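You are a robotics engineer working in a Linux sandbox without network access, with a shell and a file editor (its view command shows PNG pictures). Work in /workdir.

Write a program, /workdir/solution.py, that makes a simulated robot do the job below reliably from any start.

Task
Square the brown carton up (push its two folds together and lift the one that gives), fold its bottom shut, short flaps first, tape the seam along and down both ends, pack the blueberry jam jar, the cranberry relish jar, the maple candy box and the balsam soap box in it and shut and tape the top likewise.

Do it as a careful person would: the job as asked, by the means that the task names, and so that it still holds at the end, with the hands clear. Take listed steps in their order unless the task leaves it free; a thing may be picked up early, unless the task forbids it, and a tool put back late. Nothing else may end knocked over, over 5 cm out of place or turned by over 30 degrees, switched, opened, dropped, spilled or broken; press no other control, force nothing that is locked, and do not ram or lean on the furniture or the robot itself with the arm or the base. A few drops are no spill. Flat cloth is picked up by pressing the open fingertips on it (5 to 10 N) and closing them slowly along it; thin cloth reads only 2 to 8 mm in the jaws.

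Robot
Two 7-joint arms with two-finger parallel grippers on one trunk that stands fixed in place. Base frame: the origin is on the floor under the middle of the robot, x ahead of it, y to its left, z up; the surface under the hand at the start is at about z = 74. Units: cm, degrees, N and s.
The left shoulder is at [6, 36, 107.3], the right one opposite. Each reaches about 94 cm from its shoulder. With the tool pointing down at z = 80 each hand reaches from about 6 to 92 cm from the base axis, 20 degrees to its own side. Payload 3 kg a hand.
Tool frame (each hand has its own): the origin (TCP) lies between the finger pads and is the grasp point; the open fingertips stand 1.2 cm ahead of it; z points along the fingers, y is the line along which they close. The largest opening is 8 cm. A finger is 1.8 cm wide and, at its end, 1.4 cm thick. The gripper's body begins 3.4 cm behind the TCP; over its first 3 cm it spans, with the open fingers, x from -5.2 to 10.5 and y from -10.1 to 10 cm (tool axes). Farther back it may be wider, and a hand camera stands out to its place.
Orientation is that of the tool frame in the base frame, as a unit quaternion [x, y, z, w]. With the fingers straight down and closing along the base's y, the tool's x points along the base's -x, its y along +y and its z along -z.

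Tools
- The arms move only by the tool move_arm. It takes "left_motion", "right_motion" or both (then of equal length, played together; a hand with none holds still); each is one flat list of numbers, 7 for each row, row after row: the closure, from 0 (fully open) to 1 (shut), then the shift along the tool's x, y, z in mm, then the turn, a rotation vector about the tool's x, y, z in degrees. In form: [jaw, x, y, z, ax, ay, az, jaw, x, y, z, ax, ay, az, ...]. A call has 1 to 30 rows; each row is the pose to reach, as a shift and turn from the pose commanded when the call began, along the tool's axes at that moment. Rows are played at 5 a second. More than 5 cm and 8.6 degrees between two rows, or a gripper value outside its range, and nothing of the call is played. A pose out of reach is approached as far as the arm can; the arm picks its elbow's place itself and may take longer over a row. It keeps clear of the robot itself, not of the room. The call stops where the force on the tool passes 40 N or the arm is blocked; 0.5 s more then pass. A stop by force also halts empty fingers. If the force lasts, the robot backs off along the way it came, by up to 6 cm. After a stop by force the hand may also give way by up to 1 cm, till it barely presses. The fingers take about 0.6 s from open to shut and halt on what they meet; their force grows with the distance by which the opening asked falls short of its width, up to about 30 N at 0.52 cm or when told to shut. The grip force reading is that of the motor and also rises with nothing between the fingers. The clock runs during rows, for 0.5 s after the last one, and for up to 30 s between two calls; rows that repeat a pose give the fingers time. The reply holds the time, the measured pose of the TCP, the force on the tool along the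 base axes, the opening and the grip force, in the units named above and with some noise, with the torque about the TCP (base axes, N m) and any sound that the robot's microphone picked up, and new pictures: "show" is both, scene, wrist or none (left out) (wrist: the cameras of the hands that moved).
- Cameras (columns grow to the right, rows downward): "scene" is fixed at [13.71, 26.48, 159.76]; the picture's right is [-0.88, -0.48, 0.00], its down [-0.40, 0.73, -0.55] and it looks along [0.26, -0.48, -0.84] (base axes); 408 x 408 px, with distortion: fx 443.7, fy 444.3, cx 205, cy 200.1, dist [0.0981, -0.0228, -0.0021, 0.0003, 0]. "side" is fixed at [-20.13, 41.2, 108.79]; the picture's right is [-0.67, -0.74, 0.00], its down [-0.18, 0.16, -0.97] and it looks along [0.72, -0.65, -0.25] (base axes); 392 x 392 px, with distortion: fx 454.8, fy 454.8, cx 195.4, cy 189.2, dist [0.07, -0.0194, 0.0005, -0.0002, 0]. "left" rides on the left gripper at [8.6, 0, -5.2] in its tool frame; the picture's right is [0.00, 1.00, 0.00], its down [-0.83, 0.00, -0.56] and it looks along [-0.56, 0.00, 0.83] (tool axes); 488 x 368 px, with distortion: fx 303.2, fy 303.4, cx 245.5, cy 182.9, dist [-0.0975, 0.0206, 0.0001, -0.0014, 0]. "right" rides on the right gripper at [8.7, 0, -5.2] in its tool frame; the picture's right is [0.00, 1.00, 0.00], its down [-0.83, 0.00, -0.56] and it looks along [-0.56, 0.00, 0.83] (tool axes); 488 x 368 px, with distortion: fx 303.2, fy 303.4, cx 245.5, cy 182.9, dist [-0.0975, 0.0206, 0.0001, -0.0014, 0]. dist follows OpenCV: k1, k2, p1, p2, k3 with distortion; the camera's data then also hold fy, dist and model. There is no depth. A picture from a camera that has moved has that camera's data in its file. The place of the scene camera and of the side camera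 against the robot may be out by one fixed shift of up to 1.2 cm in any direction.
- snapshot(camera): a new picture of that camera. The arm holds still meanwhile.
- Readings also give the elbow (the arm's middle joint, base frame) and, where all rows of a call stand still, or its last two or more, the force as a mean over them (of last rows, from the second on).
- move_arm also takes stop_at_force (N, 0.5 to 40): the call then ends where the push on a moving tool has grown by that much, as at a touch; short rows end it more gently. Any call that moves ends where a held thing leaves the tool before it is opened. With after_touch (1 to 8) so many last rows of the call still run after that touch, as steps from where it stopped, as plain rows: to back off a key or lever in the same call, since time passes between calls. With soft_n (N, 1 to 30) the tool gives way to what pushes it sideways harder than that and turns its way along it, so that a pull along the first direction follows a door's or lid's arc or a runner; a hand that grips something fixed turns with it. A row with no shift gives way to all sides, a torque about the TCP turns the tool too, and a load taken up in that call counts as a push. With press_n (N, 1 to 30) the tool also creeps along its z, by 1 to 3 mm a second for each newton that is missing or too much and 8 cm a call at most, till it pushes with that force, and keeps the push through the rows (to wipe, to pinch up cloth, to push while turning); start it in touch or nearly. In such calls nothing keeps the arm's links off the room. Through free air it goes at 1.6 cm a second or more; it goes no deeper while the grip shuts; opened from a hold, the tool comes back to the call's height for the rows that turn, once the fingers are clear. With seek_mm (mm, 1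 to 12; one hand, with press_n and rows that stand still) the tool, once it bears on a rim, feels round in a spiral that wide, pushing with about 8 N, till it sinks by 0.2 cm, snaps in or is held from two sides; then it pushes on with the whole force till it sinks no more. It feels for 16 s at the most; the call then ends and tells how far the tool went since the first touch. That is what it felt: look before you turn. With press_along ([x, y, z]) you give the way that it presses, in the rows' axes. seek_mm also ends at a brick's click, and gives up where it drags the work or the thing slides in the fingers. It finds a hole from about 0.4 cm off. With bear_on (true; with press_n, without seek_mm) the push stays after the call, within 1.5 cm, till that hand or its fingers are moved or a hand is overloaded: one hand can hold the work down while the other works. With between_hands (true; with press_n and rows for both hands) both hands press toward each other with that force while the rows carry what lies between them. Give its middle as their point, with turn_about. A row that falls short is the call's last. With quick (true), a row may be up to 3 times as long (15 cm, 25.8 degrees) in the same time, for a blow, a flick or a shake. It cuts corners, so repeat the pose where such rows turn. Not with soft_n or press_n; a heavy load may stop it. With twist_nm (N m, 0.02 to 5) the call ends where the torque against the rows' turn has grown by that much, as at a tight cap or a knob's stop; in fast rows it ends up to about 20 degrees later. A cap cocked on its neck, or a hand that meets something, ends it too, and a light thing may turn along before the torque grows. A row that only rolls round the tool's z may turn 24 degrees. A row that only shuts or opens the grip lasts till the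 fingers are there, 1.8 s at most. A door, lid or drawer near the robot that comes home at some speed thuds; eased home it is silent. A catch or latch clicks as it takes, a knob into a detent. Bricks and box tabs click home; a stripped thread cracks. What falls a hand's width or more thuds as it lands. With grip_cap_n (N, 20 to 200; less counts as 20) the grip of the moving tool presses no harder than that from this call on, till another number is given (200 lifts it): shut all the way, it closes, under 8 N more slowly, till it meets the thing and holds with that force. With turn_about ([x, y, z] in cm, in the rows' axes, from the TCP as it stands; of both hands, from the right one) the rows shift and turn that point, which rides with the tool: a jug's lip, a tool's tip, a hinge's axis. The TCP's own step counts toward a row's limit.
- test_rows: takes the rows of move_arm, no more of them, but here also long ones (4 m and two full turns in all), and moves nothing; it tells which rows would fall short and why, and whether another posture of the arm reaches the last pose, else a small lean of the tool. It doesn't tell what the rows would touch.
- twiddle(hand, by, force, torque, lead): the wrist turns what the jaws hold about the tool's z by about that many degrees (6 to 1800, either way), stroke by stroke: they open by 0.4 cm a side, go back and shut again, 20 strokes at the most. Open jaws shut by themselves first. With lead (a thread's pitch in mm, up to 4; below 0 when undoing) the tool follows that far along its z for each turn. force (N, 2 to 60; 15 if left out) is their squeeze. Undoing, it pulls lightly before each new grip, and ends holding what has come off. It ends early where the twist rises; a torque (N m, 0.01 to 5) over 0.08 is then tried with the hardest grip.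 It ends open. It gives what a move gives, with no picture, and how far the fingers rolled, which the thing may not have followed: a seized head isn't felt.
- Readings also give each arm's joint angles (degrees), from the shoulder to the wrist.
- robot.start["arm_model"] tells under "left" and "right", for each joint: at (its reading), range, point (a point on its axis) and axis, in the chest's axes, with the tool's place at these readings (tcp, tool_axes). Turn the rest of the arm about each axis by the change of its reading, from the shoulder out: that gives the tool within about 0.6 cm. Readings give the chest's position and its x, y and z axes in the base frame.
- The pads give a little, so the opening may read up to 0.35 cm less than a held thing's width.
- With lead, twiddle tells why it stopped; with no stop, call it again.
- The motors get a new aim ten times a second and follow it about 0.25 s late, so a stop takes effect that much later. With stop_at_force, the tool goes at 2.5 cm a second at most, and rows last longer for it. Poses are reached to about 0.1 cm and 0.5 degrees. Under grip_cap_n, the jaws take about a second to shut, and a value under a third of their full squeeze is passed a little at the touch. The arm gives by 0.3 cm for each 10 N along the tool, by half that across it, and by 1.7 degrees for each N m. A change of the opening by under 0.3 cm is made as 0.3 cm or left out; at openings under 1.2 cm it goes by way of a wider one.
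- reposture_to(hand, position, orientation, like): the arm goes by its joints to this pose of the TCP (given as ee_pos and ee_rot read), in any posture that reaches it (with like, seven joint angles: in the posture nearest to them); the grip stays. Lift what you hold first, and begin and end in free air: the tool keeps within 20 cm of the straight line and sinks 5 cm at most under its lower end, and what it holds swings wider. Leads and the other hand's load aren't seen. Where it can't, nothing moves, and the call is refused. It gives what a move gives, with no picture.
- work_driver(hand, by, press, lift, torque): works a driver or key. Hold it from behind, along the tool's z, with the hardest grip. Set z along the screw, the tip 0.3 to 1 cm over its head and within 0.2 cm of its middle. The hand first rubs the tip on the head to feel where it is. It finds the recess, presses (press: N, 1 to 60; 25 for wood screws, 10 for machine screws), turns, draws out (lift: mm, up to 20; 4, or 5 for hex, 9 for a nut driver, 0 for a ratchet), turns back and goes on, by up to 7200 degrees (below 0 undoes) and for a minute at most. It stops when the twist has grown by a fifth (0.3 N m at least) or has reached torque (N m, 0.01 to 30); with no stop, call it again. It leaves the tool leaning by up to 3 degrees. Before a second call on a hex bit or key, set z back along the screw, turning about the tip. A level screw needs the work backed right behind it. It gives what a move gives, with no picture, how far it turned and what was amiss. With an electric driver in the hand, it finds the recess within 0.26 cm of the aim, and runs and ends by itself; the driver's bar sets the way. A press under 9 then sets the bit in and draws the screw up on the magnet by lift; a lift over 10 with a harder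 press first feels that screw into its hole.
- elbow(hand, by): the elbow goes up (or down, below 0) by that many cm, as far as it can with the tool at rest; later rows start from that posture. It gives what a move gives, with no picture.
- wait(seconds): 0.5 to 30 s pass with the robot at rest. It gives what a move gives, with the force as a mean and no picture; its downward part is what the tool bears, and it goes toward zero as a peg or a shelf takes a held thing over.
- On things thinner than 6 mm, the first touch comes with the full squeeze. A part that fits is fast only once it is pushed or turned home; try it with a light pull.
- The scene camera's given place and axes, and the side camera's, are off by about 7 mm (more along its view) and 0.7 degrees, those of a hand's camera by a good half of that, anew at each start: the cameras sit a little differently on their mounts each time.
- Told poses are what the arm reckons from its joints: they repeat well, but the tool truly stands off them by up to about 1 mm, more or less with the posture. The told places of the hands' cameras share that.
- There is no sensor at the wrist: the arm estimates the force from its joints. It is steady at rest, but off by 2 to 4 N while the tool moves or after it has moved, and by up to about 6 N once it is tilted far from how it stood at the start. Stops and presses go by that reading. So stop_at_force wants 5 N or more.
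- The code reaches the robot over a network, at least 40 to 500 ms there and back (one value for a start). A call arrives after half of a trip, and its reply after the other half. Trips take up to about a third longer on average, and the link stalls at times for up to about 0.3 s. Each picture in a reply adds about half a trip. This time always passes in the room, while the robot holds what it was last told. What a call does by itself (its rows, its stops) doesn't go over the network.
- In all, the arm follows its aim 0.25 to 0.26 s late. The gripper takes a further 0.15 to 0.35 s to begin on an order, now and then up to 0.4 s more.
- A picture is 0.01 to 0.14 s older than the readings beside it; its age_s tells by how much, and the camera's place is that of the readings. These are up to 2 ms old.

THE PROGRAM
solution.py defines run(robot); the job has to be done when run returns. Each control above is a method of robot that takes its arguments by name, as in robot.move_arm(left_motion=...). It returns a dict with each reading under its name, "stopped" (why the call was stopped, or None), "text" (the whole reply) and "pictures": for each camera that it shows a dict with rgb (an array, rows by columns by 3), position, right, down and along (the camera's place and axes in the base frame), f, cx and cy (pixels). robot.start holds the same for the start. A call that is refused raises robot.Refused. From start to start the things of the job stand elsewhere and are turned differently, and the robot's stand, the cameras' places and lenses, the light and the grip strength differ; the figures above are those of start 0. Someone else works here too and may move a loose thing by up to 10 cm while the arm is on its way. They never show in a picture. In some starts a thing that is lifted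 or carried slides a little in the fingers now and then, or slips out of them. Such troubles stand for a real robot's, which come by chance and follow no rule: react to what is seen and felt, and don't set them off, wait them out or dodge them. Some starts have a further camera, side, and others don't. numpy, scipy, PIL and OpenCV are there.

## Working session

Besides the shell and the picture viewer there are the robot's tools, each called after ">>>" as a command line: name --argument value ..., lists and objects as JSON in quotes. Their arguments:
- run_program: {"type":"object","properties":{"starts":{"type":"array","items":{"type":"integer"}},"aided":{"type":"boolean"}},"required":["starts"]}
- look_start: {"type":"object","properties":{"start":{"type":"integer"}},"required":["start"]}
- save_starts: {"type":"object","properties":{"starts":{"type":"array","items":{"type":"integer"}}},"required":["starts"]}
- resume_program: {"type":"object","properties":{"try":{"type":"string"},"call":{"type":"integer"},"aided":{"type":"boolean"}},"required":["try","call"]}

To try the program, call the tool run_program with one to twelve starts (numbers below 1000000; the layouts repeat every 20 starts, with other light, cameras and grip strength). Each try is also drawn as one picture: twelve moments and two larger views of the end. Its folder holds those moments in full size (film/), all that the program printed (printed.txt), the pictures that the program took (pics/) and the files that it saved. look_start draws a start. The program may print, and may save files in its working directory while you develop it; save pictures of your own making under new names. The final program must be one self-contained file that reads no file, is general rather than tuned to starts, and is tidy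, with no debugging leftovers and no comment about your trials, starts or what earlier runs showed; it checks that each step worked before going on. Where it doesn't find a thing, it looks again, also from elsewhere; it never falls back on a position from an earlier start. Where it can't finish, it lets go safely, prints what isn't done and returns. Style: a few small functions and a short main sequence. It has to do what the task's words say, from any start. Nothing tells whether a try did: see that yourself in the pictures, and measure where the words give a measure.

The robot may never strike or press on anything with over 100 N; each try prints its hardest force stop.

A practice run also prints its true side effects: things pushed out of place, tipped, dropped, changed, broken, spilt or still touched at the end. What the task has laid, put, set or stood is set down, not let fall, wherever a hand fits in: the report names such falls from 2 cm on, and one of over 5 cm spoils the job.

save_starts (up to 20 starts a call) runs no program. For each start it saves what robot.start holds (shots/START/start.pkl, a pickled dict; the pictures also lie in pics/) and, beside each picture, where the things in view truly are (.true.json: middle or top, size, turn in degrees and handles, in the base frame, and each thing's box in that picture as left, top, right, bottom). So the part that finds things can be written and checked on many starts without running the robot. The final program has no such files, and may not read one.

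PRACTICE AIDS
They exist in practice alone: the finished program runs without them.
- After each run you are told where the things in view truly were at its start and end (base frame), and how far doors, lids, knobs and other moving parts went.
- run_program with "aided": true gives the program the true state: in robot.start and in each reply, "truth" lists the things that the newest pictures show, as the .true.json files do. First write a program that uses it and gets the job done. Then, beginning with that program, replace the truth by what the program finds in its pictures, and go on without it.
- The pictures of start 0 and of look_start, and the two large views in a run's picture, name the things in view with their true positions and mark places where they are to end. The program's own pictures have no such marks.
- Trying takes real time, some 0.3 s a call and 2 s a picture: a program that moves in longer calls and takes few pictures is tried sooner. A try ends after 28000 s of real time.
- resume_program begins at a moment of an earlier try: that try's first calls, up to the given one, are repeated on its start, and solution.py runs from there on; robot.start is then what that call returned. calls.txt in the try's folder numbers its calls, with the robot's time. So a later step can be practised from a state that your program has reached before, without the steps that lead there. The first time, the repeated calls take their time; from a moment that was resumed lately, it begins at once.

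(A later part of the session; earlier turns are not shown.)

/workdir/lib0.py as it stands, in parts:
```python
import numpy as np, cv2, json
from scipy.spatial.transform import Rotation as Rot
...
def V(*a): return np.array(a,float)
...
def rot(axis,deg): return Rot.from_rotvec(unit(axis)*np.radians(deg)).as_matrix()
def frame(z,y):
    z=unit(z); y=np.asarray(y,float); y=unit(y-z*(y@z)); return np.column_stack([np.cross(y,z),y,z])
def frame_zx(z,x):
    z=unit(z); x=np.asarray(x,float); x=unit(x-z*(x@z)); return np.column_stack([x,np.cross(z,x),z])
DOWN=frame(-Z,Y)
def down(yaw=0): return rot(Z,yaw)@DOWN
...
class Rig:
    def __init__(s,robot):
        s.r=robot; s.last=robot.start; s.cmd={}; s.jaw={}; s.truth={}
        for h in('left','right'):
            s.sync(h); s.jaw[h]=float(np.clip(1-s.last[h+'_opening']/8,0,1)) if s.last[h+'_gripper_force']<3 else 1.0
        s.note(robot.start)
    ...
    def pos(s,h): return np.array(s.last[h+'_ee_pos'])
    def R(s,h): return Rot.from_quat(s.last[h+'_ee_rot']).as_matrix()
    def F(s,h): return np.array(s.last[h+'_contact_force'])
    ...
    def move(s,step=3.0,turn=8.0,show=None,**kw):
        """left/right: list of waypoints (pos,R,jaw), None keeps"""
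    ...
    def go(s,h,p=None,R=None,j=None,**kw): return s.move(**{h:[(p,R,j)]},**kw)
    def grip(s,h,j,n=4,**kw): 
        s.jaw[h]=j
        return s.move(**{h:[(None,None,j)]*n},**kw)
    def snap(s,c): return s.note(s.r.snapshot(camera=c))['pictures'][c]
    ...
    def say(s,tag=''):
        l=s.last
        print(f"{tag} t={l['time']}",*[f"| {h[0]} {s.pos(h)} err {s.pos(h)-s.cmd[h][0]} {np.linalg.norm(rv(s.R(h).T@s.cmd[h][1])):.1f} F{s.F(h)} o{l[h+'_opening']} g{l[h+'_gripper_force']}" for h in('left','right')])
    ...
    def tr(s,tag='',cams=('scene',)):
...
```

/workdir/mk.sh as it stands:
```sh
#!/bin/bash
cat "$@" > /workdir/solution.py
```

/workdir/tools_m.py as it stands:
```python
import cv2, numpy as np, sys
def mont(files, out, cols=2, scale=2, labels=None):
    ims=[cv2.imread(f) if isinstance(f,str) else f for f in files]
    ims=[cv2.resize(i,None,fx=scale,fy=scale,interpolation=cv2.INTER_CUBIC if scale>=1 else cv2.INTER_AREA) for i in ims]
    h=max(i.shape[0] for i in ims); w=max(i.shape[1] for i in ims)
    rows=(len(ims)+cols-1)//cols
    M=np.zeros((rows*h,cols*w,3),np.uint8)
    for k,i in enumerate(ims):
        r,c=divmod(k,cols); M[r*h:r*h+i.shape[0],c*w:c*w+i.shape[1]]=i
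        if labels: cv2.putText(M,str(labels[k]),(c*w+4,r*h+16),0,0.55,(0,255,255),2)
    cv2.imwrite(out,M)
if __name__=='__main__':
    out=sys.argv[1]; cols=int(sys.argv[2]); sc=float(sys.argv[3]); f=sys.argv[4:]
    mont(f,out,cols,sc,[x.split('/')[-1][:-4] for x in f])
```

View /workdir/tmp/a.png

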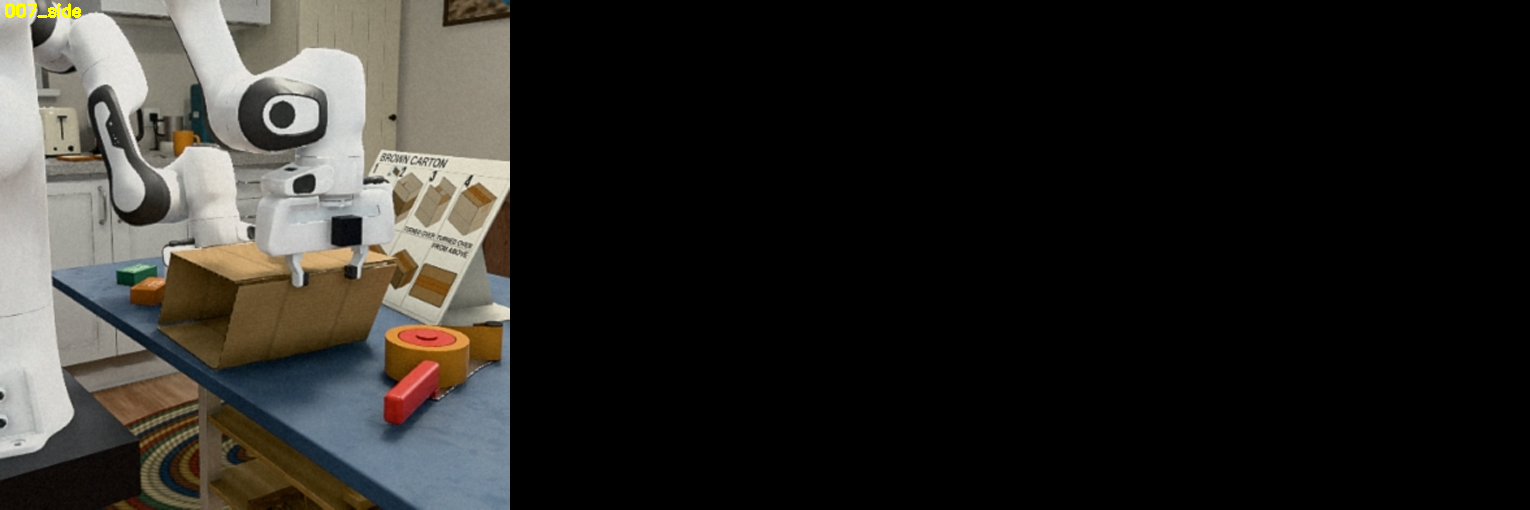

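```bash
cd /workdir; python3 - <<'E'
s=open('/workdir/lib0.py').read()
s=s.replace("        s.last=r\n        for t","        if 'left_ee_pos' in r: s.last=r\n        for t")
s=s.replace("import numpy as np, cv2, json","import numpy as np, cv2, json, time")
open('/workdir/lib0.py','w').write(s)
E
cat > e3.py <<'E'
def run(robot):
    g=Rig(robot); P=V(62,30,74); t0=time.time()
    def probe(tag,R,z0):
        g.go('left',P+Z*(z0+3),R,step=4.5); g.go('left',P+Z*z0,step=4.5)
        r=g.go('left',P+Z*0.3,step=0.3,stop_at_force=6)
        z=g.R('left').T@Z
        print(tag,'h=%.2f'%(g.pos('left')[2]-74),'up in tool',z,'F',g.F('left'),'T',g.last['left_wrist_torque'],'wall %.0f robot %.0f'%(time.time()-t0,r['time']))
        g.go('left',g.pos('left')+Z*6,step=4.5)
    g.grip('left',1.0)
    for a,z0 in((0,2),(15,2),(30,3.5),(45,6)): probe(('cam down',a),rot(Y,-a)@DOWN,z0)
    for a,z0 in((15,2),(30,2.2),(45,2.5),(60,4),(75,6)): probe(('cam up',a),rot(X,-a)@down(90),z0)
    for a,z0 in((15,2),(30,4),(45,6.5)): probe(('roll',a),rot(X,-a)@DOWN,z0)
    for a,z0 in((15,2),(30,4),(45,6.5)): probe(('roll',-a),rot(X,a)@DOWN,z0)
E
./mk.sh lib0.py e3.py
```

```text
(no output)
```

>>> run_program --starts '[0]'

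```text
start 0: the program ran to its end; ended at 94 s after 61 calls; force stops 0; side effects: none; picture: runs/008_start0/film.png
truly, at the start (base frame, cm): brown carton middle [43.0, -19.0, 74.2], turned -90.0 degrees; blueberry jam jar middle [52.2, -3.2, 76.8], turned -174.0 degrees; brown carton inside top [38.0, -19.0, 81.8], turned -90.0 degrees; cranberry relish jar middle [48.5, 9.6, 76.8], turned 71.0 degrees; maple candy box middle [40.1, 0.4, 75.5], turned -177.0 degrees; balsam soap box middle [35.4, 9.4, 75.5], turned -167.0 degrees; brown carton back wall middle [43.0, -34.0, 75.1], turned to 178.0 degrees (shut 90.0, open 0.0); brown carton left wall middle [43.0, -15.5, 74.8], turned to 2.0 degrees (shut 90.0, open 0.0); brown carton back top flap middle [52.4, -34.0, 75.1], turned to 0.0 degrees (shut 90.0, open 0.0); brown carton front top flap middle [52.4, -19.0, 74.2], turned to 0.0 degrees (shut 90.0, open 0.0); brown carton back bottom flap middle [33.6, -34.0, 75.1], turned to 0.0 degrees (shut 90.0, open 0.0); brown carton left top flap middle [52.0, -15.5, 74.8], turned to 0.0 degrees (shut 90.0, open 0.0); brown carton front bottom flap middle [33.6, -19.0, 74.2], turned to 0.0 degrees (shut 90.0, open 0.0); brown carton left bottom flap middle [34.0, -15.5, 74.8], turned to 0.0 degrees (shut 90.0, open 0.0); brown carton right bottom flap middle [34.0, -37.5, 74.4], turned to -0.0 degrees (shut 90.0, open 0.0); carton leaflet middle [77.0, -26.5, 87.3], turned -90.0 degrees
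truly, at the end (base frame, cm): brown carton middle [43.0, -19.0, 74.2], turned -90.0 degrees; blueberry jam jar middle [52.2, -3.2, 76.8], turned -174.0 degrees; brown carton inside top [38.0, -19.0, 81.8], turned -90.0 degrees; cranberry relish jar middle [48.5, 9.6, 76.8], turned 71.0 degrees; maple candy box middle [40.1, 0.4, 75.5], turned -177.0 degrees; balsam soap box middle [35.4, 9.4, 75.5], turned -167.0 degrees; brown carton back wall middle [43.0, -34.0, 75.1], turned to 178.0 degrees (shut 90.0, open 0.0); brown carton left wall middle [43.0, -15.5, 74.8], turned to 2.0 degrees (shut 90.0, open 0.0); brown carton back top flap middle [52.4, -34.0, 75.1], turned to 0.0 degrees (shut 90.0, open 0.0); brown carton front top flap middle [52.4, -19.0, 74.2], turned to 0.0 degrees (shut 90.0, open 0.0); brown carton back bottom flap middle [33.6, -34.0, 75.1], turned to 0.0 degrees (shut 90.0, open 0.0); brown carton left top flap middle [52.0, -15.5, 74.8], turned to 0.0 degrees (shut 90.0, open 0.0); brown carton front bottom flap middle [33.6, -19.0, 74.2], turned to 0.0 degrees (shut 90.0, open 0.0); brown carton left bottom flap middle [34.0, -15.5, 74.8], turned to 0.0 degrees (shut 90.0, open 0.0); brown carton right bottom flap middle [34.0, -37.5, 74.4], turned to -0.0 degrees (shut 90.0, open 0.0); carton leaflet middle [77.0, -26.5, 87.3], turned -90.0 degrees
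truly, parts that move: brown carton back wall turns from 90 (shut) to 0 (open) degrees: 178 at the start, 178 to 178 on the way, 178 at the end; brown carton left wall turns from 90 (shut) to 0 (open) degrees: 2 at the start, 2 to 2 on the way, 2 at the end; brown carton back top flap turns from 90 (shut) to 0 (open) degrees: 0 at the start, 0 to 0 on the way, 0 at the end; brown carton front top flap turns from 90 (shut) to 0 (open) degrees: 0 at the start, 0 to 0 on the way, 0 at the end; brown carton back bottom flap turns from 90 (shut) to 0 (open) degrees: 0 at the start, 0 to 0 on the way, 0 at the end; brown carton left top flap turns from 90 (shut) to 0 (open) degrees: 0 at the start, 0 to 0 on the way, 0 at the end; brown carton front bottom flap turns from 90 (shut) to 0 (open) degrees: 0 at the start, 0 to 0 on the way, 0 at the end; brown carton left bottom flap turns from 90 (shut) to 0 (open) degrees: 0 at the start, 0 to 0 on the way, 0 at the end
 in row 6 (left hand): the force on the tool changed by as much as was asked; the commanded pose now lies on the row's line, as far along as the tool got []
('cam up', 45) h=1.52 up in tool [ 0.71 -0.   -0.71] F [ 1.1 -0.6  0. ] T [-0.02, -0.09, -0.07] wall 63 robot 40
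STOP stopped in row 11 (left hand): the force on the tool changed by as much as was asked; the commanded pose now lies on the row's line, as far along as the tool got []
('cam up', 60) h=1.39 up in tool [ 0.87 -0.   -0.5 ] F [0.  0.9 1.1] T [-0.01, -0.16, 0.1] wall 73 robot 46
STOP stopped in row 18 (left hand): the force on the tool changed by as much as was asked; the commanded pose now lies on the row's line, as far along as the tool got []
('cam up', 75) h=1.20 up in tool [ 0.97  0.   -0.26] F [2.4 0.1 0.7] T [0.0, 0.13, -0.19] wall 86 robot 54
STOP stopped in row 3 (left hand): the force on the tool changed by as much as was asked; the commanded pose now lies on the row's line, as far along as the tool got []
('roll', 15) h=1.54 up in tool [-0.   -0.26 -0.97] F [ 0.  -0.2  0.5] T [0.04, -0.02, 0.12] wall 97 robot 61
STOP stopped in row 10 (left hand): the force on the tool changed by as much as was asked; the commanded pose now lies on the row's line, as far along as the tool got []
('roll', 30) h=1.75 up in tool [-0.   -0.5  -0.86] F [-0.2 -0.5  1.4] T [0.19, 0.02, 0.09] wall 106 robot 67
STOP stopped in row 18 (left hand): the force on the tool changed by as much as was asked; the commanded pose now lies on the row's line, as far along as the tool got []
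('roll', 45) h=1.83 up in tool [ 0.   -0.71 -0.71] F [ 0.1  0.1 -0.3] T [-0.01, -0.1, 0.18] wall 119 robot 75
STOP stopped in row 4 (left hand): the force on the tool changed by as much as was asked; the commanded pose now lies on the row's line, as far along as the tool got []
('roll', -15) h=1.55 up in tool [ 0.    0.26 -0.97] F [0.  0.  1.8] T [-0.08, 0.1, 0.01] wall 128 robot 81
STOP stopped in row 10 (left hand): the force on the tool changed by as much as was asked; the commanded pose now lies on the row's line, as far along as the tool got []
('roll', -30) h=1.77 up in tool [-0.    0.5  -0.86] F [-0.7 -0.3  1.7] T [-0.02, 0.05, 0.14] wall 139 robot 87
STOP stopped in row 10 (left hand): the force on the tool changed by as much as was asked; the commanded pose now lies on the row's line, as far along as the tool got []
('roll', -45) h=4.14 up in tool [ 0.    0.7  -0.71] F [-0.6 -0.3  1.2] T [-0.25, 0.05, 0.08] wall 149 robot 93
```

```bash
cd /workdir; d=$(ls -d runs/* | tail -1); grep -v STOP $d/printed.txt
```

```text
('cam down', 0) h=1.23 up in tool [ 0. -0. -1.] F [ 0.1 -1.5  1.7] T [0.25, 0.13, -0.02] wall 11 robot 7
('cam down', 15) h=1.41 up in tool [-0.26 -0.   -0.97] F [ 0.5 -0.8  0.6] T [-0.02, 0.15, -0.04] wall 20 robot 12
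('cam down', 30) h=1.52 up in tool [-0.5   0.   -0.87] F [-0.3  0.4  2. ] T [-0.09, 0.14, -0.01] wall 28 robot 18
TEXT ['left hand out of reach, approached as far as the arm can: row 2 (row 2: joint 6 at its end (1 is at the shoulder); short by 0.5 cm and 5.0 degrees)']
TEXT ['left hand out of reach, approached as far as the arm can: row 1 (row 1: joint 6 at its end (1 is at the shoulder); short by 2.1 cm and 0.0 degrees)']
TEXT ['left hand out of reach, approached as far as the arm can: row 3 (row 3: joint 6 at its end (1 is at the shoulder); short by 0.5 cm and 0.0 degrees)']
('cam down', 45) h=7.71 up in tool [-0.64  0.   -0.77] F [-1.1 -0.5  0.4] T [0.02, -0.01, 0.02] wall 35 robot 23
('cam up', 15) h=1.42 up in tool [ 0.25  0.   -0.97] F [-0.3 -0.4  1.9] T [0.21, -0.05, -0.07] wall 46 robot 30
('cam up', 30) h=1.53 up in tool [ 0.5   0.   -0.87] F [ 0.2 -0.3  0.7] T [0.13, 0.09, -0.01] wall 54 robot 35
('cam up', 45) h=1.52 up in tool [ 0.71 -0.   -0.71] F [ 1.1 -0.6  0. ] T [-0.02, -0.09, -0.07] wall 63 robot 40
('cam up', 60) h=1.39 up in tool [ 0.87 -0.   -0.5 ] F [0.  0.9 1.1] T [-0.01, -0.16, 0.1] wall 73 robot 46
('cam up', 75) h=1.20 up in tool [ 0.97  0.   -0.26] F [2.4 0.1 0.7] T [0.0, 0.13, -0.19] wall 86 robot 54
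('roll', 15) h=1.54 up in tool [-0.   -0.26 -0.97] F [ 0.  -0.2  0.5] T [0.04, -0.02, 0.12] wall 97 robot 61
('roll', 30) h=1.75 up in tool [-0.   -0.5  -0.86] F [-0.2 -0.5  1.4] T [0.19, 0.02, 0.09] wall 106 robot 67
('roll', 45) h=1.83 up in tool [ 0.   -0.71 -0.71] F [ 0.1  0.1 -0.3] T [-0.01, -0.1, 0.18] wall 119 robot 75
('roll', -15) h=1.55 up in tool [ 0.    0.26 -0.97] F [0.  0.  1.8] T [-0.08, 0.1, 0.01] wall 128 robot 81
('roll', -30) h=1.77 up in tool [-0.    0.5  -0.86] F [-0.7 -0.3  1.7] T [-0.02, 0.05, 0.14] wall 139 robot 87
('roll', -45) h=4.14 up in tool [ 0.    0.7  -0.71] F [-0.6 -0.3  1.2] T [-0.25, 0.05, 0.08] wall 149 robot 93
```

```bash
cd /workdir
cat > e2.py <<'E'
def run(robot):
    g=Rig(robot); t=g.truth['brown carton']; a=np.radians(t['yaw']); u=V(np.cos(a),np.sin(a),0); tt=np.cross(Z,u); C=V(*t['centre'][:2],74)
    R0=frame_zx(-Z,-u); RR=rot(tt,8.3)@frame(-Z,-u)
    def L(th,d,sh=0,lean=0):
        RL=rot(tt,-lean)@R0
        tip=C+u*(-11+d+sh-0.35*np.sin(np.radians(th)))+Z*(0.12+1.8*np.sin(np.radians(lean)))
        return (tip-RL@V(-0.9,0,1.2),RL,0.15)
    def Rr(th,d,sh=0,press=-0.2):
        b=np.radians(th); top=0.7+15*np.sin(b)
        uu=11+15*np.cos(b)+(0.35*np.sin(b) if th<=90 else 0.35/np.sin(b)-0.8/np.tan(b))
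        return (C+u*(uu-d+sh)+Z*(top-press-1.15)-RR@V(0,-4,1.2),RR,0.0)
    l,r=L(2,-1),Rr(2,-1)
    g.move(left=[(l[0]+Z*12,*l[1:])],right=[(r[0]+Z*12,*r[1:])],step=4.5)
    g.move(left=[l],right=[r],step=2); g.say()
    def arc(S,step=0.6):
        g.move(left=[L(th,d,sh,le) for th,d,sh,le in S],right=[Rr(th,d,sh) for th,d,sh,le in S],step=step); g.say(S[-1])
    arc([(2,1.1,0,0)]*3,0.5)
    arc([(10,1.0,0,0),(15,0.7,0,0),(20,0.5,0,0),(30,0.3,1,0),(40,0.2,3,5),(50,0.15,6,15)],0.8); g.tr(cams=('side',))
    arc([(60,0.15,8,23),(70,0.1,10,30),(76,0.1,11,30)],0.8); g.tr(cams=('side',))
    g.move(right=[Rr(76,0.1,11,0.25)]*2); g.say('press')
    p=g.cmd['left'][0]; g.move(left=[(p-u*3+Z*2,),(p-u*12+Z*14,),(p-u*20+Z*22,R0)]); g.say(); g.tr(cams=('side',))
    for A in((80,85,90,95,100),(105,110,115,120),(125,130,135),(130,125,120,115,110,105,100)):
        g.move(right=[Rr(th,0.0,11,0.25) for th in A],step=0.8); g.say(A[-1]); g.tr(cams=('side',))
    p=g.cmd['right'][0]
    g.move(right=[(p+Z*0.6,),(p+u*3+Z*0.8,),(p+u*8+Z*3,)],step=0.6); g.say(); g.tr(cams=('side',))
    robot.wait(seconds=10); g.tr(cams=('side',))
E
./mk.sh lib0.py e2.py
```

```text
(no output)
```

>>> run_program --starts '[14]' --aided true

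```text
start 14: the program ran to its end; ended at 47 s after 22 calls; force stops 2, the hardest at 46 N; side effects: none; picture: runs/009_start14/film.png
truly, at the start (base frame, cm): brown carton middle [47.6, -17.6, 74.2], turned -94.0 degrees; blueberry jam jar middle [63.4, 6.1, 76.8], turned 159.0 degrees; brown carton inside top [42.7, -17.3, 81.8], turned -94.0 degrees; cranberry relish jar middle [64.2, 14.7, 76.8], turned -90.0 degrees; maple candy box middle [42.0, 3.3, 75.5], turned -137.0 degrees; balsam soap box middle [44.9, 17.2, 75.5], turned -153.0 degrees; brown carton back wall middle [46.5, -32.6, 75.1], turned to 178.0 degrees (shut 90.0, open 0.0); brown carton back bottom flap middle [37.1, -31.9, 75.1], turned to 0.0 degrees (shut 90.0, open 0.0); brown carton right wall middle [46.2, -36.1, 74.4], turned to 2.0 degrees (shut 90.0, open 0.0); brown carton back top flap middle [55.8, -33.3, 75.1], turned to 0.0 degrees (shut 90.0, open 0.0); brown carton right bottom flap middle [37.2, -35.4, 74.4], turned to -0.0 degrees (shut 90.0, open 0.0); brown carton left wall middle [47.9, -14.1, 74.8], turned to 2.0 degrees (shut 90.0, open 0.0); brown carton front bottom flap middle [38.3, -16.9, 74.2], turned to 0.0 degrees (shut 90.0, open 0.0); brown carton left bottom flap middle [38.9, -13.4, 74.8], turned to 0.0 degrees (shut 90.0, open 0.0); brown carton right top flap middle [55.2, -36.8, 74.4], turned to -0.0 degrees (shut 90.0, open 0.0); brown carton front top flap middle [57.0, -18.3, 74.2], turned to 0.0 degrees (shut 90.0, open 0.0)
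truly, at the end (base frame, cm): brown carton middle [47.6, -19.5, 74.2], turned -94.0 degrees; blueberry jam jar middle [63.4, 6.1, 76.8], turned 159.0 degrees; brown carton inside top [42.6, -19.1, 81.8], turned -94.0 degrees; cranberry relish jar middle [64.2, 14.7, 76.8], turned -90.0 degrees; maple candy box middle [42.0, 3.3, 75.5], turned -137.0 degrees; balsam soap box middle [44.9, 17.2, 75.5], turned -153.0 degrees; brown carton right wall middle [46.3, -37.9, 74.4], turned to 2.0 degrees (shut 90.0, open 0.0); brown carton back wall middle [46.5, -34.4, 75.1], turned to 178.0 degrees (shut 90.0, open 0.0); brown carton right bottom flap middle [37.3, -37.3, 74.4], turned to 0.0 degrees (shut 90.0, open 0.0); brown carton right top flap middle [55.2, -38.5, 74.4], turned to 0.1 degrees (shut 90.0, open 0.0); brown carton back bottom flap middle [37.1, -33.8, 75.1], turned to 0.4 degrees (shut 90.0, open 0.0); brown carton back top flap middle [55.9, -35.1, 75.1], turned to 0.3 degrees (shut 90.0, open 0.0); red tape gun middle [53.2, -55.3, 76.9], turned 25.0 degrees; brown carton front bottom flap middle [38.2, -18.8, 74.2], turned to 0.1 degrees (shut 90.0, open 0.0); brown carton front top flap middle [56.9, -20.1, 74.2], turned to 0.3 degrees (shut 90.0, open 0.0); brown carton left wall middle [47.8, -16.0, 74.8], turned to 2.0 degrees (shut 90.0, open 0.0)
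truly, parts that move: brown carton back wall turns from 90 (shut) to 0 (open) degrees: 178 at the start, 178 to 178 on the way, 178 at the end; brown carton back bottom flap turns from 90 (shut) to 0 (open) degrees: 0 at the start, 0 to 0.4 on the way, 0.4 at the end; brown carton right wall turns from 90 (shut) to 0 (open) degrees: 2 at the start, 2 to 2 on the way, 2 at the end; brown carton back top flap turns from 90 (shut) to 0 (open) degrees: 0 at the start, 0 to 0.3 on the way, 0.3 at the end; brown carton right bottom flap turns from 90 (shut) to 0 (open) degrees: -0 at the start, -0 to -0 on the way, 0 at the end; brown carton left wall turns from 90 (shut) to 0 (open) degrees: 2 at the start, 2 to 2 on the way, 2 at the end; brown carton front bottom flap turns from 90 (shut) to 0 (open) degrees: 0 at the start, 0 to 0.1 on the way, 0.1 at the end; brown carton left bottom flap turns from 90 (shut) to 0 (open) degrees: 0 at the start, 0 to 0.2 on the way, 0.2 at the end
; the commanded pose is now the measured one []
(76, 0.1, 11, 30) t=13.6 | l [48.7  -8.38 75.4 ] err [0. 0. 0.] 0.0 F[-1.2  0.3 -0.6] o6.71 g0.0 | r [ 46.14 -40.84  86.66] err [0. 0. 0.] 0.0 F[-1.4 -3.7 -1.4] o8.01 g0.1
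 babo=0 bato=0 bawa=178 frto=-0 lebo=0 leto=0 lewa=2 ribo=-0 rito=-0 riwa=2 ([47.6, -20.0, 77.4], -94.0, 17) ([42.8, -17.4, 84.7], -94.0)
press t=15.3 | l [48.69 -8.31 75.38] err [-0.01  0.07 -0.02] 0.1 F[-2.2  2.8  0.4] o6.69 g0.1 | r [ 46.13 -39.7   89.74] err [ 0.07 -0.07  0.12] 0.3 F[-0.4 -5.5  1. ] o8.01 g0.0
 t=18.3 | l [50.02 11.68 97.28] err [-0.08  0.11 -0.12] 0.2 F[-1.2 -0.8 -0.8] o6.71 g0.0 | r [ 46.08 -39.55  89.63] err [0.02 0.08 0.01] 0.2 F[-0.7  0.  -1.4] o8.01 g0.1
 babo=0 bato=0 bawa=178 frbo=0 frto=0 lewa=2 ribo=0 rito=0 riwa=2 ([47.6, -19.5, 74.2], -94.0, 0) ([42.6, -19.1, 81.8], -94.0)
100 t=21.4 | l [50.02 11.59 97.28] err [-0.08  0.02 -0.12] 0.1 F[-0.8 -2.2 -2. ] o6.71 g0.1 | r [ 46.48 -33.58  89.82] err [ 0.    0.09 -0.02] 0.2 F[ 1.3 -0.8 -2.1] o8.01 g0.0
 babo=0 bato=0 bawa=178 frbo=0 frto=0 lebo=0 lewa=2 ribo=0 rito=0 riwa=2 ([47.6, -19.5, 74.2], -94.0, 0) ([42.6, -19.1, 81.8], -94.0)
120 t=24.2 | l [50.03 11.59 97.28] err [-0.07  0.02 -0.12] 0.1 F[-0.8 -2.3 -1.9] o6.71 g0.1 | r [ 46.81 -29.12  88.05] err [ 0.02  0.03 -0.01] 0.2 F[-0.4 -1.1 -2.2] o8.01 g0.0
 babo=0 bato=0 bawa=178 frbo=0 frto=0 lebo=0 lewa=2 ribo=0 rito=0 riwa=2 ([47.6, -19.5, 74.2], -94.0, 0) ([42.6, -19.1, 81.8], -94.0)
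135 t=26.6 | l [50.01 11.59 97.29] err [-0.09  0.02 -0.11] 0.1 F[-1.1 -1.  -1.2] o6.71 g0.1 | r [ 47.04 -26.38  85.67] err [ 0.06  0.1  -0.  ] 0.2 F[-1.2 -1.5 -1.4] o8.01 g0.1
 babo=0 bato=0 bawa=178 frbo=0 frto=0 lebo=0 leto=0 lewa=2 ribo=0 riwa=2 ([47.6, -19.5, 74.2], -94.0, 0) ([42.6, -19.1, 81.8], -94.0)
100 t=30.6 | l [50.02 11.6  97.28] err [-0.08  0.03 -0.12] 0.1 F[-0.9 -1.1 -0.7] o6.71 g0.1 | r [ 46.48 -33.61  89.81] err [ 0.    0.06 -0.03] 0.2 F[-1.4 -1.  -2.1] o8.01 g0.0
 babo=0 bato=0 bawa=178 frbo=0 frto=0 lebo=0 lewa=2 ribo=0 rito=0 riwa=2 ([47.6, -19.5, 74.2], -94.0, 0) ([42.6, -19.1, 81.8], -94.0)
 t=35.1 | l [50.04 11.59 97.28] err [-0.06  0.02 -0.12] 0.1 F[-1.  -1.9 -0.8] o6.71 g0.0 | r [ 45.9  -41.5   92.83] err [-0.02  0.15 -0.01] 0.2 F[ 0.7 -1.4 -1.9] o8.01 g0.1
 babo=0 bato=0 bawa=178 frbo=0 frto=0 lewa=2 ribo=0 rito=0 riwa=2 ([47.6, -19.5, 74.2], -94.0, 0) ([42.6, -19.1, 81.8], -94.0)
 babo=0 bato=0 bawa=178 frbo=0 frto=0 lewa=2 ribo=0 rito=0 riwa=2 ([47.6, -19.5, 74.2], -94.0, 0) ([42.6, -19.1, 81.8], -94.0)
```

```bash
cd /workdir; d=$(ls -d runs/* | tail -1); head -10 $d/printed.txt | cut -c1-200; python3 tools_m.py tmp/a.png 4 1 $(ls $d/pics/*side.png | sed -n '2,9p')
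```

```text
 t=5.7 | l [48.54 -4.7  75.32] err [ 0.04  0.02 -0.  ] 0.2 F[-2.4 -1.2  0. ] o6.71 g0.0 | r [ 45.92 -40.77  76.02] err [-0.06 -0.01 -0.02] 0.1 F[-0.1 -0.2 -2.8] o8.01 g0.1
(2, 1.1, 0, 0) t=7.9 | l [48.69 -5.77 75.27] err [ 0.34  1.04 -0.05] 0.9 F[ 2.3 25.5  4.4] o6.71 g0.1 | r [ 46.11 -39.62  76.14] err [-0.02 -0.95  0.1 ] 1.0 F[ -1.2 -26.9  -1.3] o8.01 g0.0
STOP stopped in row 15 (left hand): the force on the tool passed its limit at 40 N (the readings are from after the stop); the commanded pose is now the measured one []
(50, 0.15, 6, 15) t=11.5 | l [48.49 -7.22 75.27] err [0. 0. 0.] 0.0 F[-3.   1.1  2.4] o6.71 g0.6 | r [ 46.09 -39.96  85.26] err [0. 0. 0.] 0.0 F[-0.9 -5.7 -1.7] o8.01 g0.1
 babo=0 bato=0 bawa=178 frto=0 lebo=0 leto=0 lewa=2 ribo=-0 rito=-0 riwa=2 ([47.5, -18.8, 77.0], -94.0, 15) ([42.7, -16.6, 84.4], -94.0)
STOP stopped in row 5 (left hand): the force on the tool passed its limit at 46 N (the readings are from after the stop); the commanded pose is now the measured one []
(76, 0.1, 11, 30) t=13.6 | l [48.7  -8.38 75.4 ] err [0. 0. 0.] 0.0 F[-1.2  0.3 -0.6] o6.71 g0.0 | r [ 46.14 -40.84  86.66] err [0. 0. 0.] 0.0 F[-1.4 -3.7 -1.4] o8.01 g0.1
 babo=0 bato=0 bawa=178 frto=-0 lebo=0 leto=0 lewa=2 ribo=-0 rito=-0 riwa=2 ([47.6, -20.0, 77.4], -94.0, 17) ([42.8, -17.4, 84.7], -94.0)
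press t=15.3 | l [48.69 -8.31 75.38] err [-0.01  0.07 -0.02] 0.1 F[-2.2  2.8  0.4] o6.69 g0.1 | r [ 46.13 -39.7   89.74] err [ 0.07 -0.07  0.12] 0.3 F[-0.4 -5.5  1. ] o8.01 g0.0
 t=18.3 | l [50.02 11.68 97.28] err [-0.08  0.11 -0.12] 0.2 F[-1.2 -0.8 -0.8] o6.71 g0.0 | r [ 46.08 -39.55  89.63] err [0.02 0.08 0.01] 0.2 F[-0.7  0.  -1.4] o8.01 g0.1
```

View /workdir/tmp/a.png

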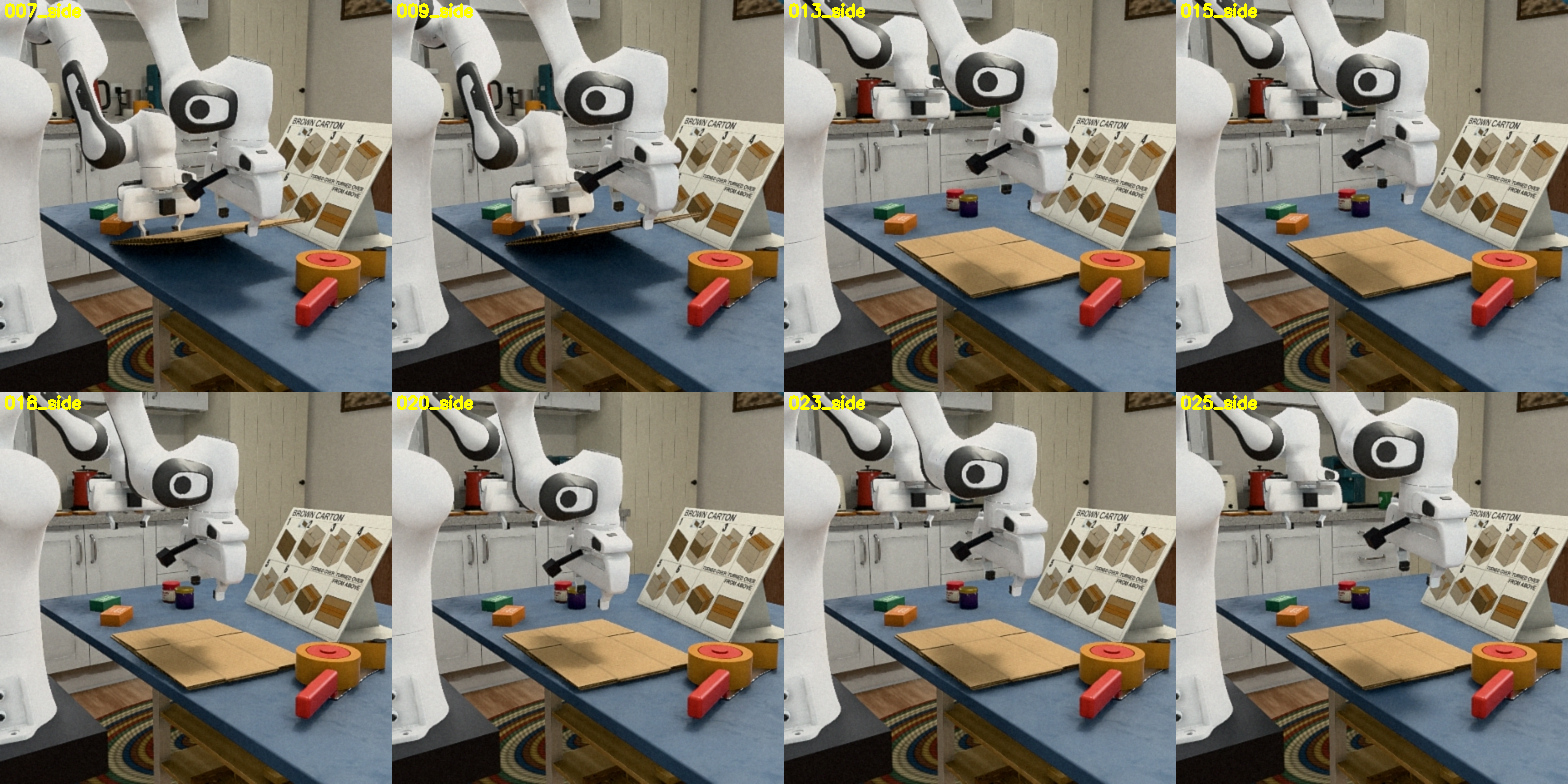

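```bash
cd /workdir
cat > e4.py <<'E'
def run(robot):
    g=Rig(robot); t=g.truth['brown carton']; a=np.radians(t['yaw']); u=V(np.cos(a),np.sin(a),0); tt=np.cross(Z,u); C=V(*t['centre'][:2],74)
    R0=frame_zx(-Z,-u)
    def L(d,lean,h):
        RL=rot(tt,-lean)@R0
        return (C+u*(-11+d)+Z*h-RL@V(-0.9,0,1.2),RL,0.15)
    def Rs(d,lean,h):
        RR=rot(tt,lean)@R0
        return (C+u*(26-d)+Z*h-RR@V(0.9,0,1.2),RR,0.15)
    def Rh(d,lean,h):
        RR=rot(tt,lean)@frame(-Z,-u)
        return (C+u*(26-d)+Z*h-RR@V(0,-4,1.2),RR,0.0)
    up=lambda p,z:(p[0]+Z*z,*p[1:])
    g.move(left=[up(L(-1,0,0.1),10)],right=[up(Rs(-1,0,0.1),10)],step=4.5)
    def att(d,ll,lh,f,rl,rh):
        g.move(left=[L(-1,ll,lh+1.5),L(-1,ll,lh)],right=[f(-1,rl,rh+1.5),f(-1,rl,rh)],step=1.5)
        g.move(left=[L(d,ll,lh)]*3,right=[f(d,rl,rh)]*3,step=0.5); F=(g.F('left')-g.F('right'))@-u/2
        g.move(right=[up(f(d,rl,rh),1.5)]*2,step=0.4); F2=(g.F('left')-g.F('right'))@-u/2
        g.truth={}; g.snap('side')
        print(d,'L',ll,lh,f.__name__,rl,rh,'F %.1f %.1f'%(F,F2),'th',g.truth['brown carton left wall']['now'],'tilt',g.truth['brown carton']['tilt'])
        g.move(left=[L(d,ll,lh),L(0,ll,lh),L(-1,ll,lh)],right=[f(d,rl,rh),f(0,rl,rh),f(-1,rl,rh)],step=0.6)
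    for d in(0.4,0.7,1.0): att(d,0,0.1,Rs,0,0.1)
    for d in(0.4,0.7): att(d,8,0.36,Rs,0,0.1)
    for d in(0.4,0.7): att(d,0,0.1,Rs,8,0.9)
    for d in(0.4,0.7): att(d,8,0.36,Rs,8,0.9)
    for d in(0.4,0.7,1.0): att(d,0,0.1,Rs,-6,0.1)
    for d in(0.7,1.0): att(d,-5,0.1,Rs,0,0.1)
    g.move(right=[up(Rs(-1,0,0.1),6),up(Rh(-1,8,0.3),6)])
    for d in(0.7,1.0,1.3): att(d,0,0.1,Rh,8,0.3)
    for d in(0.4,0.7,1.0): att(d,8,0.36,Rh,5,0.85)
E
./mk.sh lib0.py e4.py
```

```text
(no output)
```

>>> run_program --starts '[14]' --aided true

```text
start 14: the program ran to its end; ended at 160 s after 102 calls; force stops 0; side effects: none; picture: runs/010_start14/film.png
truly, at the start (base frame, cm): brown carton middle [47.6, -17.6, 74.2], turned -94.0 degrees; blueberry jam jar middle [63.4, 6.1, 76.8], turned 159.0 degrees; brown carton inside top [42.7, -17.3, 81.8], turned -94.0 degrees; cranberry relish jar middle [64.2, 14.7, 76.8], turned -90.0 degrees; maple candy box middle [42.0, 3.3, 75.5], turned -137.0 degrees; balsam soap box middle [44.9, 17.2, 75.5], turned -153.0 degrees; brown carton back wall middle [46.5, -32.6, 75.1], turned to 178.0 degrees (shut 90.0, open 0.0); brown carton back bottom flap middle [37.1, -31.9, 75.1], turned to 0.0 degrees (shut 90.0, open 0.0); brown carton right wall middle [46.2, -36.1, 74.4], turned to 2.0 degrees (shut 90.0, open 0.0); brown carton back top flap middle [55.8, -33.3, 75.1], turned to 0.0 degrees (shut 90.0, open 0.0); brown carton right bottom flap middle [37.2, -35.4, 74.4], turned to -0.0 degrees (shut 90.0, open 0.0); brown carton left wall middle [47.9, -14.1, 74.8], turned to 2.0 degrees (shut 90.0, open 0.0); brown carton front bottom flap middle [38.3, -16.9, 74.2], turned to 0.0 degrees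 (shut 90.0, open 0.0); brown carton left bottom flap middle [38.9, -13.4, 74.8], turned to 0.0 degrees (shut 90.0, open 0.0); brown carton right top flap middle [55.2, -36.8, 74.4], turned to -0.0 degrees (shut 90.0, open 0.0); brown carton front top flap middle [57.0, -18.3, 74.2], turned to 0.0 degrees (shut 90.0, open 0.0)
truly, at the end (base frame, cm): brown carton middle [47.7, -17.7, 74.2], turned -94.0 degrees; blueberry jam jar middle [63.4, 6.1, 76.8], turned 159.0 degrees; brown carton inside top [42.8, -17.3, 81.8], turned -94.0 degrees; cranberry relish jar middle [64.2, 14.7, 76.8], turned -90.0 degrees; maple candy box middle [42.0, 3.3, 75.5], turned -137.0 degrees; balsam soap box middle [44.9, 17.2, 75.5], turned -153.0 degrees; brown carton right wall middle [46.4, -36.1, 74.4], turned to 2.0 degrees (shut 90.0, open 0.0); brown carton back wall middle [46.7, -32.6, 75.1], turned to 178.0 degrees (shut 90.0, open 0.0); brown carton left wall middle [48.0, -14.2, 74.8], turned to 2.0 degrees (shut 90.0, open 0.0); brown carton right bottom flap middle [37.5, -35.5, 74.4], turned to -0.0 degrees (shut 90.0, open 0.0); brown carton right top flap middle [55.4, -36.7, 74.4], turned to -0.0 degrees (shut 90.0, open 0.0); brown carton back bottom flap middle [37.3, -32.0, 75.1], turned to 0.0 degrees (shut 90.0, open 0.0); brown carton back top flap middle [56.0, -33.3, 75.1], turned to 0.0 degrees (shut 90.0, open 0.0); brown carton left bottom flap middle [39.0, -13.5, 74.8], turned to 0.0 degrees (shut 90.0, open 0.0); brown carton left top flap middle [56.9, -14.8, 74.8], turned to 0.0 degrees (shut 90.0, open 0.0); brown carton front bottom flap middle [38.4, -17.0, 74.2], turned to 0.1 degrees (shut 90.0, open 0.0)
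truly, parts that move: brown carton back wall turns from 90 (shut) to 0 (open) degrees: 178 at the start, 171.4 to 178 on the way, 178 at the end; brown carton back bottom flap turns from 90 (shut) to 0 (open) degrees: 0 at the start, 0 to 0 on the way, 0 at the end; brown carton right wall turns from 90 (shut) to 0 (open) degrees: 2 at the start, 2 to 8.6 on the way, 2 at the end; brown carton back top flap turns from 90 (shut) to 0 (open) degrees: 0 at the start, 0 to 0 on the way, 0 at the end; brown carton right bottom flap turns from 90 (shut) to 0 (open) degrees: -0 at the start, -0 to -0 on the way, -0 at the end; brown carton left wall turns from 90 (shut) to 0 (open) degrees: 2 at the start, 2 to 8.6 on the way, 2 at the end; brown carton front bottom flap turns from 90 (shut) to 0 (open) degrees: 0 at the start, 0 to 0.1 on the way, 0.1 at the end; brown carton left bottom flap turns from 90 (shut) to 0 (open) degrees: 0 at the start, 0 to 0 on the way, 0 at the end
0.4 L 0 0.1 Rs 0 0.1 F 10.5 10.3 th 2.0 tilt 1
0.7 L 0 0.1 Rs 0 0.1 F 17.0 16.6 th 2.2 tilt 2
1.0 L 0 0.1 Rs 0 0.1 F 24.0 23.6 th 2.0 tilt 2
0.4 L 8 0.36 Rs 0 0.1 F 10.6 10.3 th 2.0 tilt 2
0.7 L 8 0.36 Rs 0 0.1 F 18.4 17.4 th 2.1 tilt 2
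0.4 L 0 0.1 Rs 8 0.9 F 9.6 8.4 th 2.0 tilt 2
0.7 L 0 0.1 Rs 8 0.9 F 16.5 15.4 th 7.9 tilt 0
0.4 L 8 0.36 Rs 8 0.9 F 9.4 8.4 th 2.1 tilt 2
0.7 L 8 0.36 Rs 8 0.9 F 16.1 13.8 th 8.1 tilt 0
0.4 L 0 0.1 Rs -6 0.1 F 11.5 10.6 th 2.0 tilt 2
0.7 L 0 0.1 Rs -6 0.1 F 19.5 19.6 th 2.0 tilt 2
1.0 L 0 0.1 Rs -6 0.1 F 27.3 24.8 th 8.0 tilt 0
0.7 L -5 0.1 Rs 0 0.1 F 16.7 16.5 th 2.0 tilt 2
1.0 L -5 0.1 Rs 0 0.1 F 24.8 24.2 th 2.0 tilt 2
0.7 L 0 0.1 Rh 8 0.3 F 17.4 16.0 th 2.0 tilt 3
1.0 L 0 0.1 Rh 8 0.3 F 22.2 23.5 th 2.0 tilt 3
1.3 L 0 0.1 Rh 8 0.3 F 31.4 29.7 th 2.0 tilt 3
0.4 L 8 0.36 Rh 5 0.85 F 10.1 10.3 th 2.0 tilt 2
0.7 L 8 0.36 Rh 5 0.85 F 17.0 14.8 th 8.3 tilt 0
1.0 L 8 0.36 Rh 5 0.85 F 22.4 21.0 th 8.6 tilt 0
```

```bash
cd /workdir
cat > e2.py <<'E'
def run(robot):
    g=Rig(robot); t=g.truth['brown carton']; a=np.radians(t['yaw']); u=V(np.cos(a),np.sin(a),0); tt=np.cross(Z,u); C=V(*t['centre'][:2],74)
    R0=frame_zx(-Z,-u); RR=rot(tt,6)@R0
    sn=lambda d:np.sin(np.radians(d)); cs=lambda d:np.cos(np.radians(d))
    def L(th,d,sh=0,lean=8):
        RL=rot(tt,-lean)@R0; h=0.12+1.8*sn(lean)
        uu=(h-0.35)*cs(th)/sn(th)-0.35/sn(th) if h-0.35>0.35*cs(th) else min(0,-0.35*sn(th)+(0.35*cs(th)-h+0.35)*sn(lean)/cs(lean))
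        return (C+u*(-11+d+sh+uu)+Z*h-RL@V(-0.9,0,1.2),RL,0.15)
    def Rr(th,d,sh=0,press=0):
        z=0.35+15*sn(th)+(max(0,-0.35*cs(th)))
        return (C+u*(11+15*cs(th)-d+sh)+Z*(z-press)-RR@V(0.9,0,1.2),RR,0.15)
    l,r=L(2,-1),Rr(2,-1)
    g.move(left=[(l[0]+Z*12,*l[1:])],right=[(r[0]+Z*12,*r[1:])],step=4.5)
    g.move(left=[l],right=[r],step=2); g.say()
    def arc(S,step=0.6):
        r=g.move(left=[L(th,d,sh,le) for th,d,sh,le,p in S],right=[Rr(th,d,sh,p) for th,d,sh,le,p in S],step=step); g.say(S[-1])
        assert not r['stopped']
    arc([(2,1.0,0,8,0)]*3,0.5)
    arc([(10,0.9,0,8,0),(15,0.6,0,8,0),(20,0.4,0,8,0),(20,0.4,0,8,0)],0.6)
    arc([(30,0.3,1,8,0),(40,0.2,3,10,0.05),(50,0.15,6,17,0.1)],0.8); g.tr(cams=('side',))
    arc([(60,0.15,8,24,0.1),(70,0.1,10,31,0.15),(76,0.1,11,31,0.2)],0.8); g.tr(cams=('side',))
    g.move(right=[Rr(76,0.1,11,0.3)]*2); g.say('press')
    p=g.cmd['left'][0]; g.move(left=[(p-u*3+Z*2,),(p-u*12+Z*14,),(p-u*20+Z*22,R0)]); g.say(); g.tr(cams=('side',))
    for A in((80,85,90,95,100),(105,110,115,120),(125,130,135),(130,125,120,115,110,105,100)):
        g.move(right=[Rr(th,0.0,11,0.25) for th in A],step=0.8); g.say(A[-1]); g.tr(cams=('side',))
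    p=g.cmd['right'][0]
    g.move(right=[(p+Z*0.6,),(p+u*3+Z*0.8,),(p+u*8+Z*3,)],step=0.6); g.say(); g.tr(cams=('side',))
    robot.wait(seconds=10); g.tr(cams=('side',))
E
./mk.sh lib0.py e2.py
```

```text
(no output)
```

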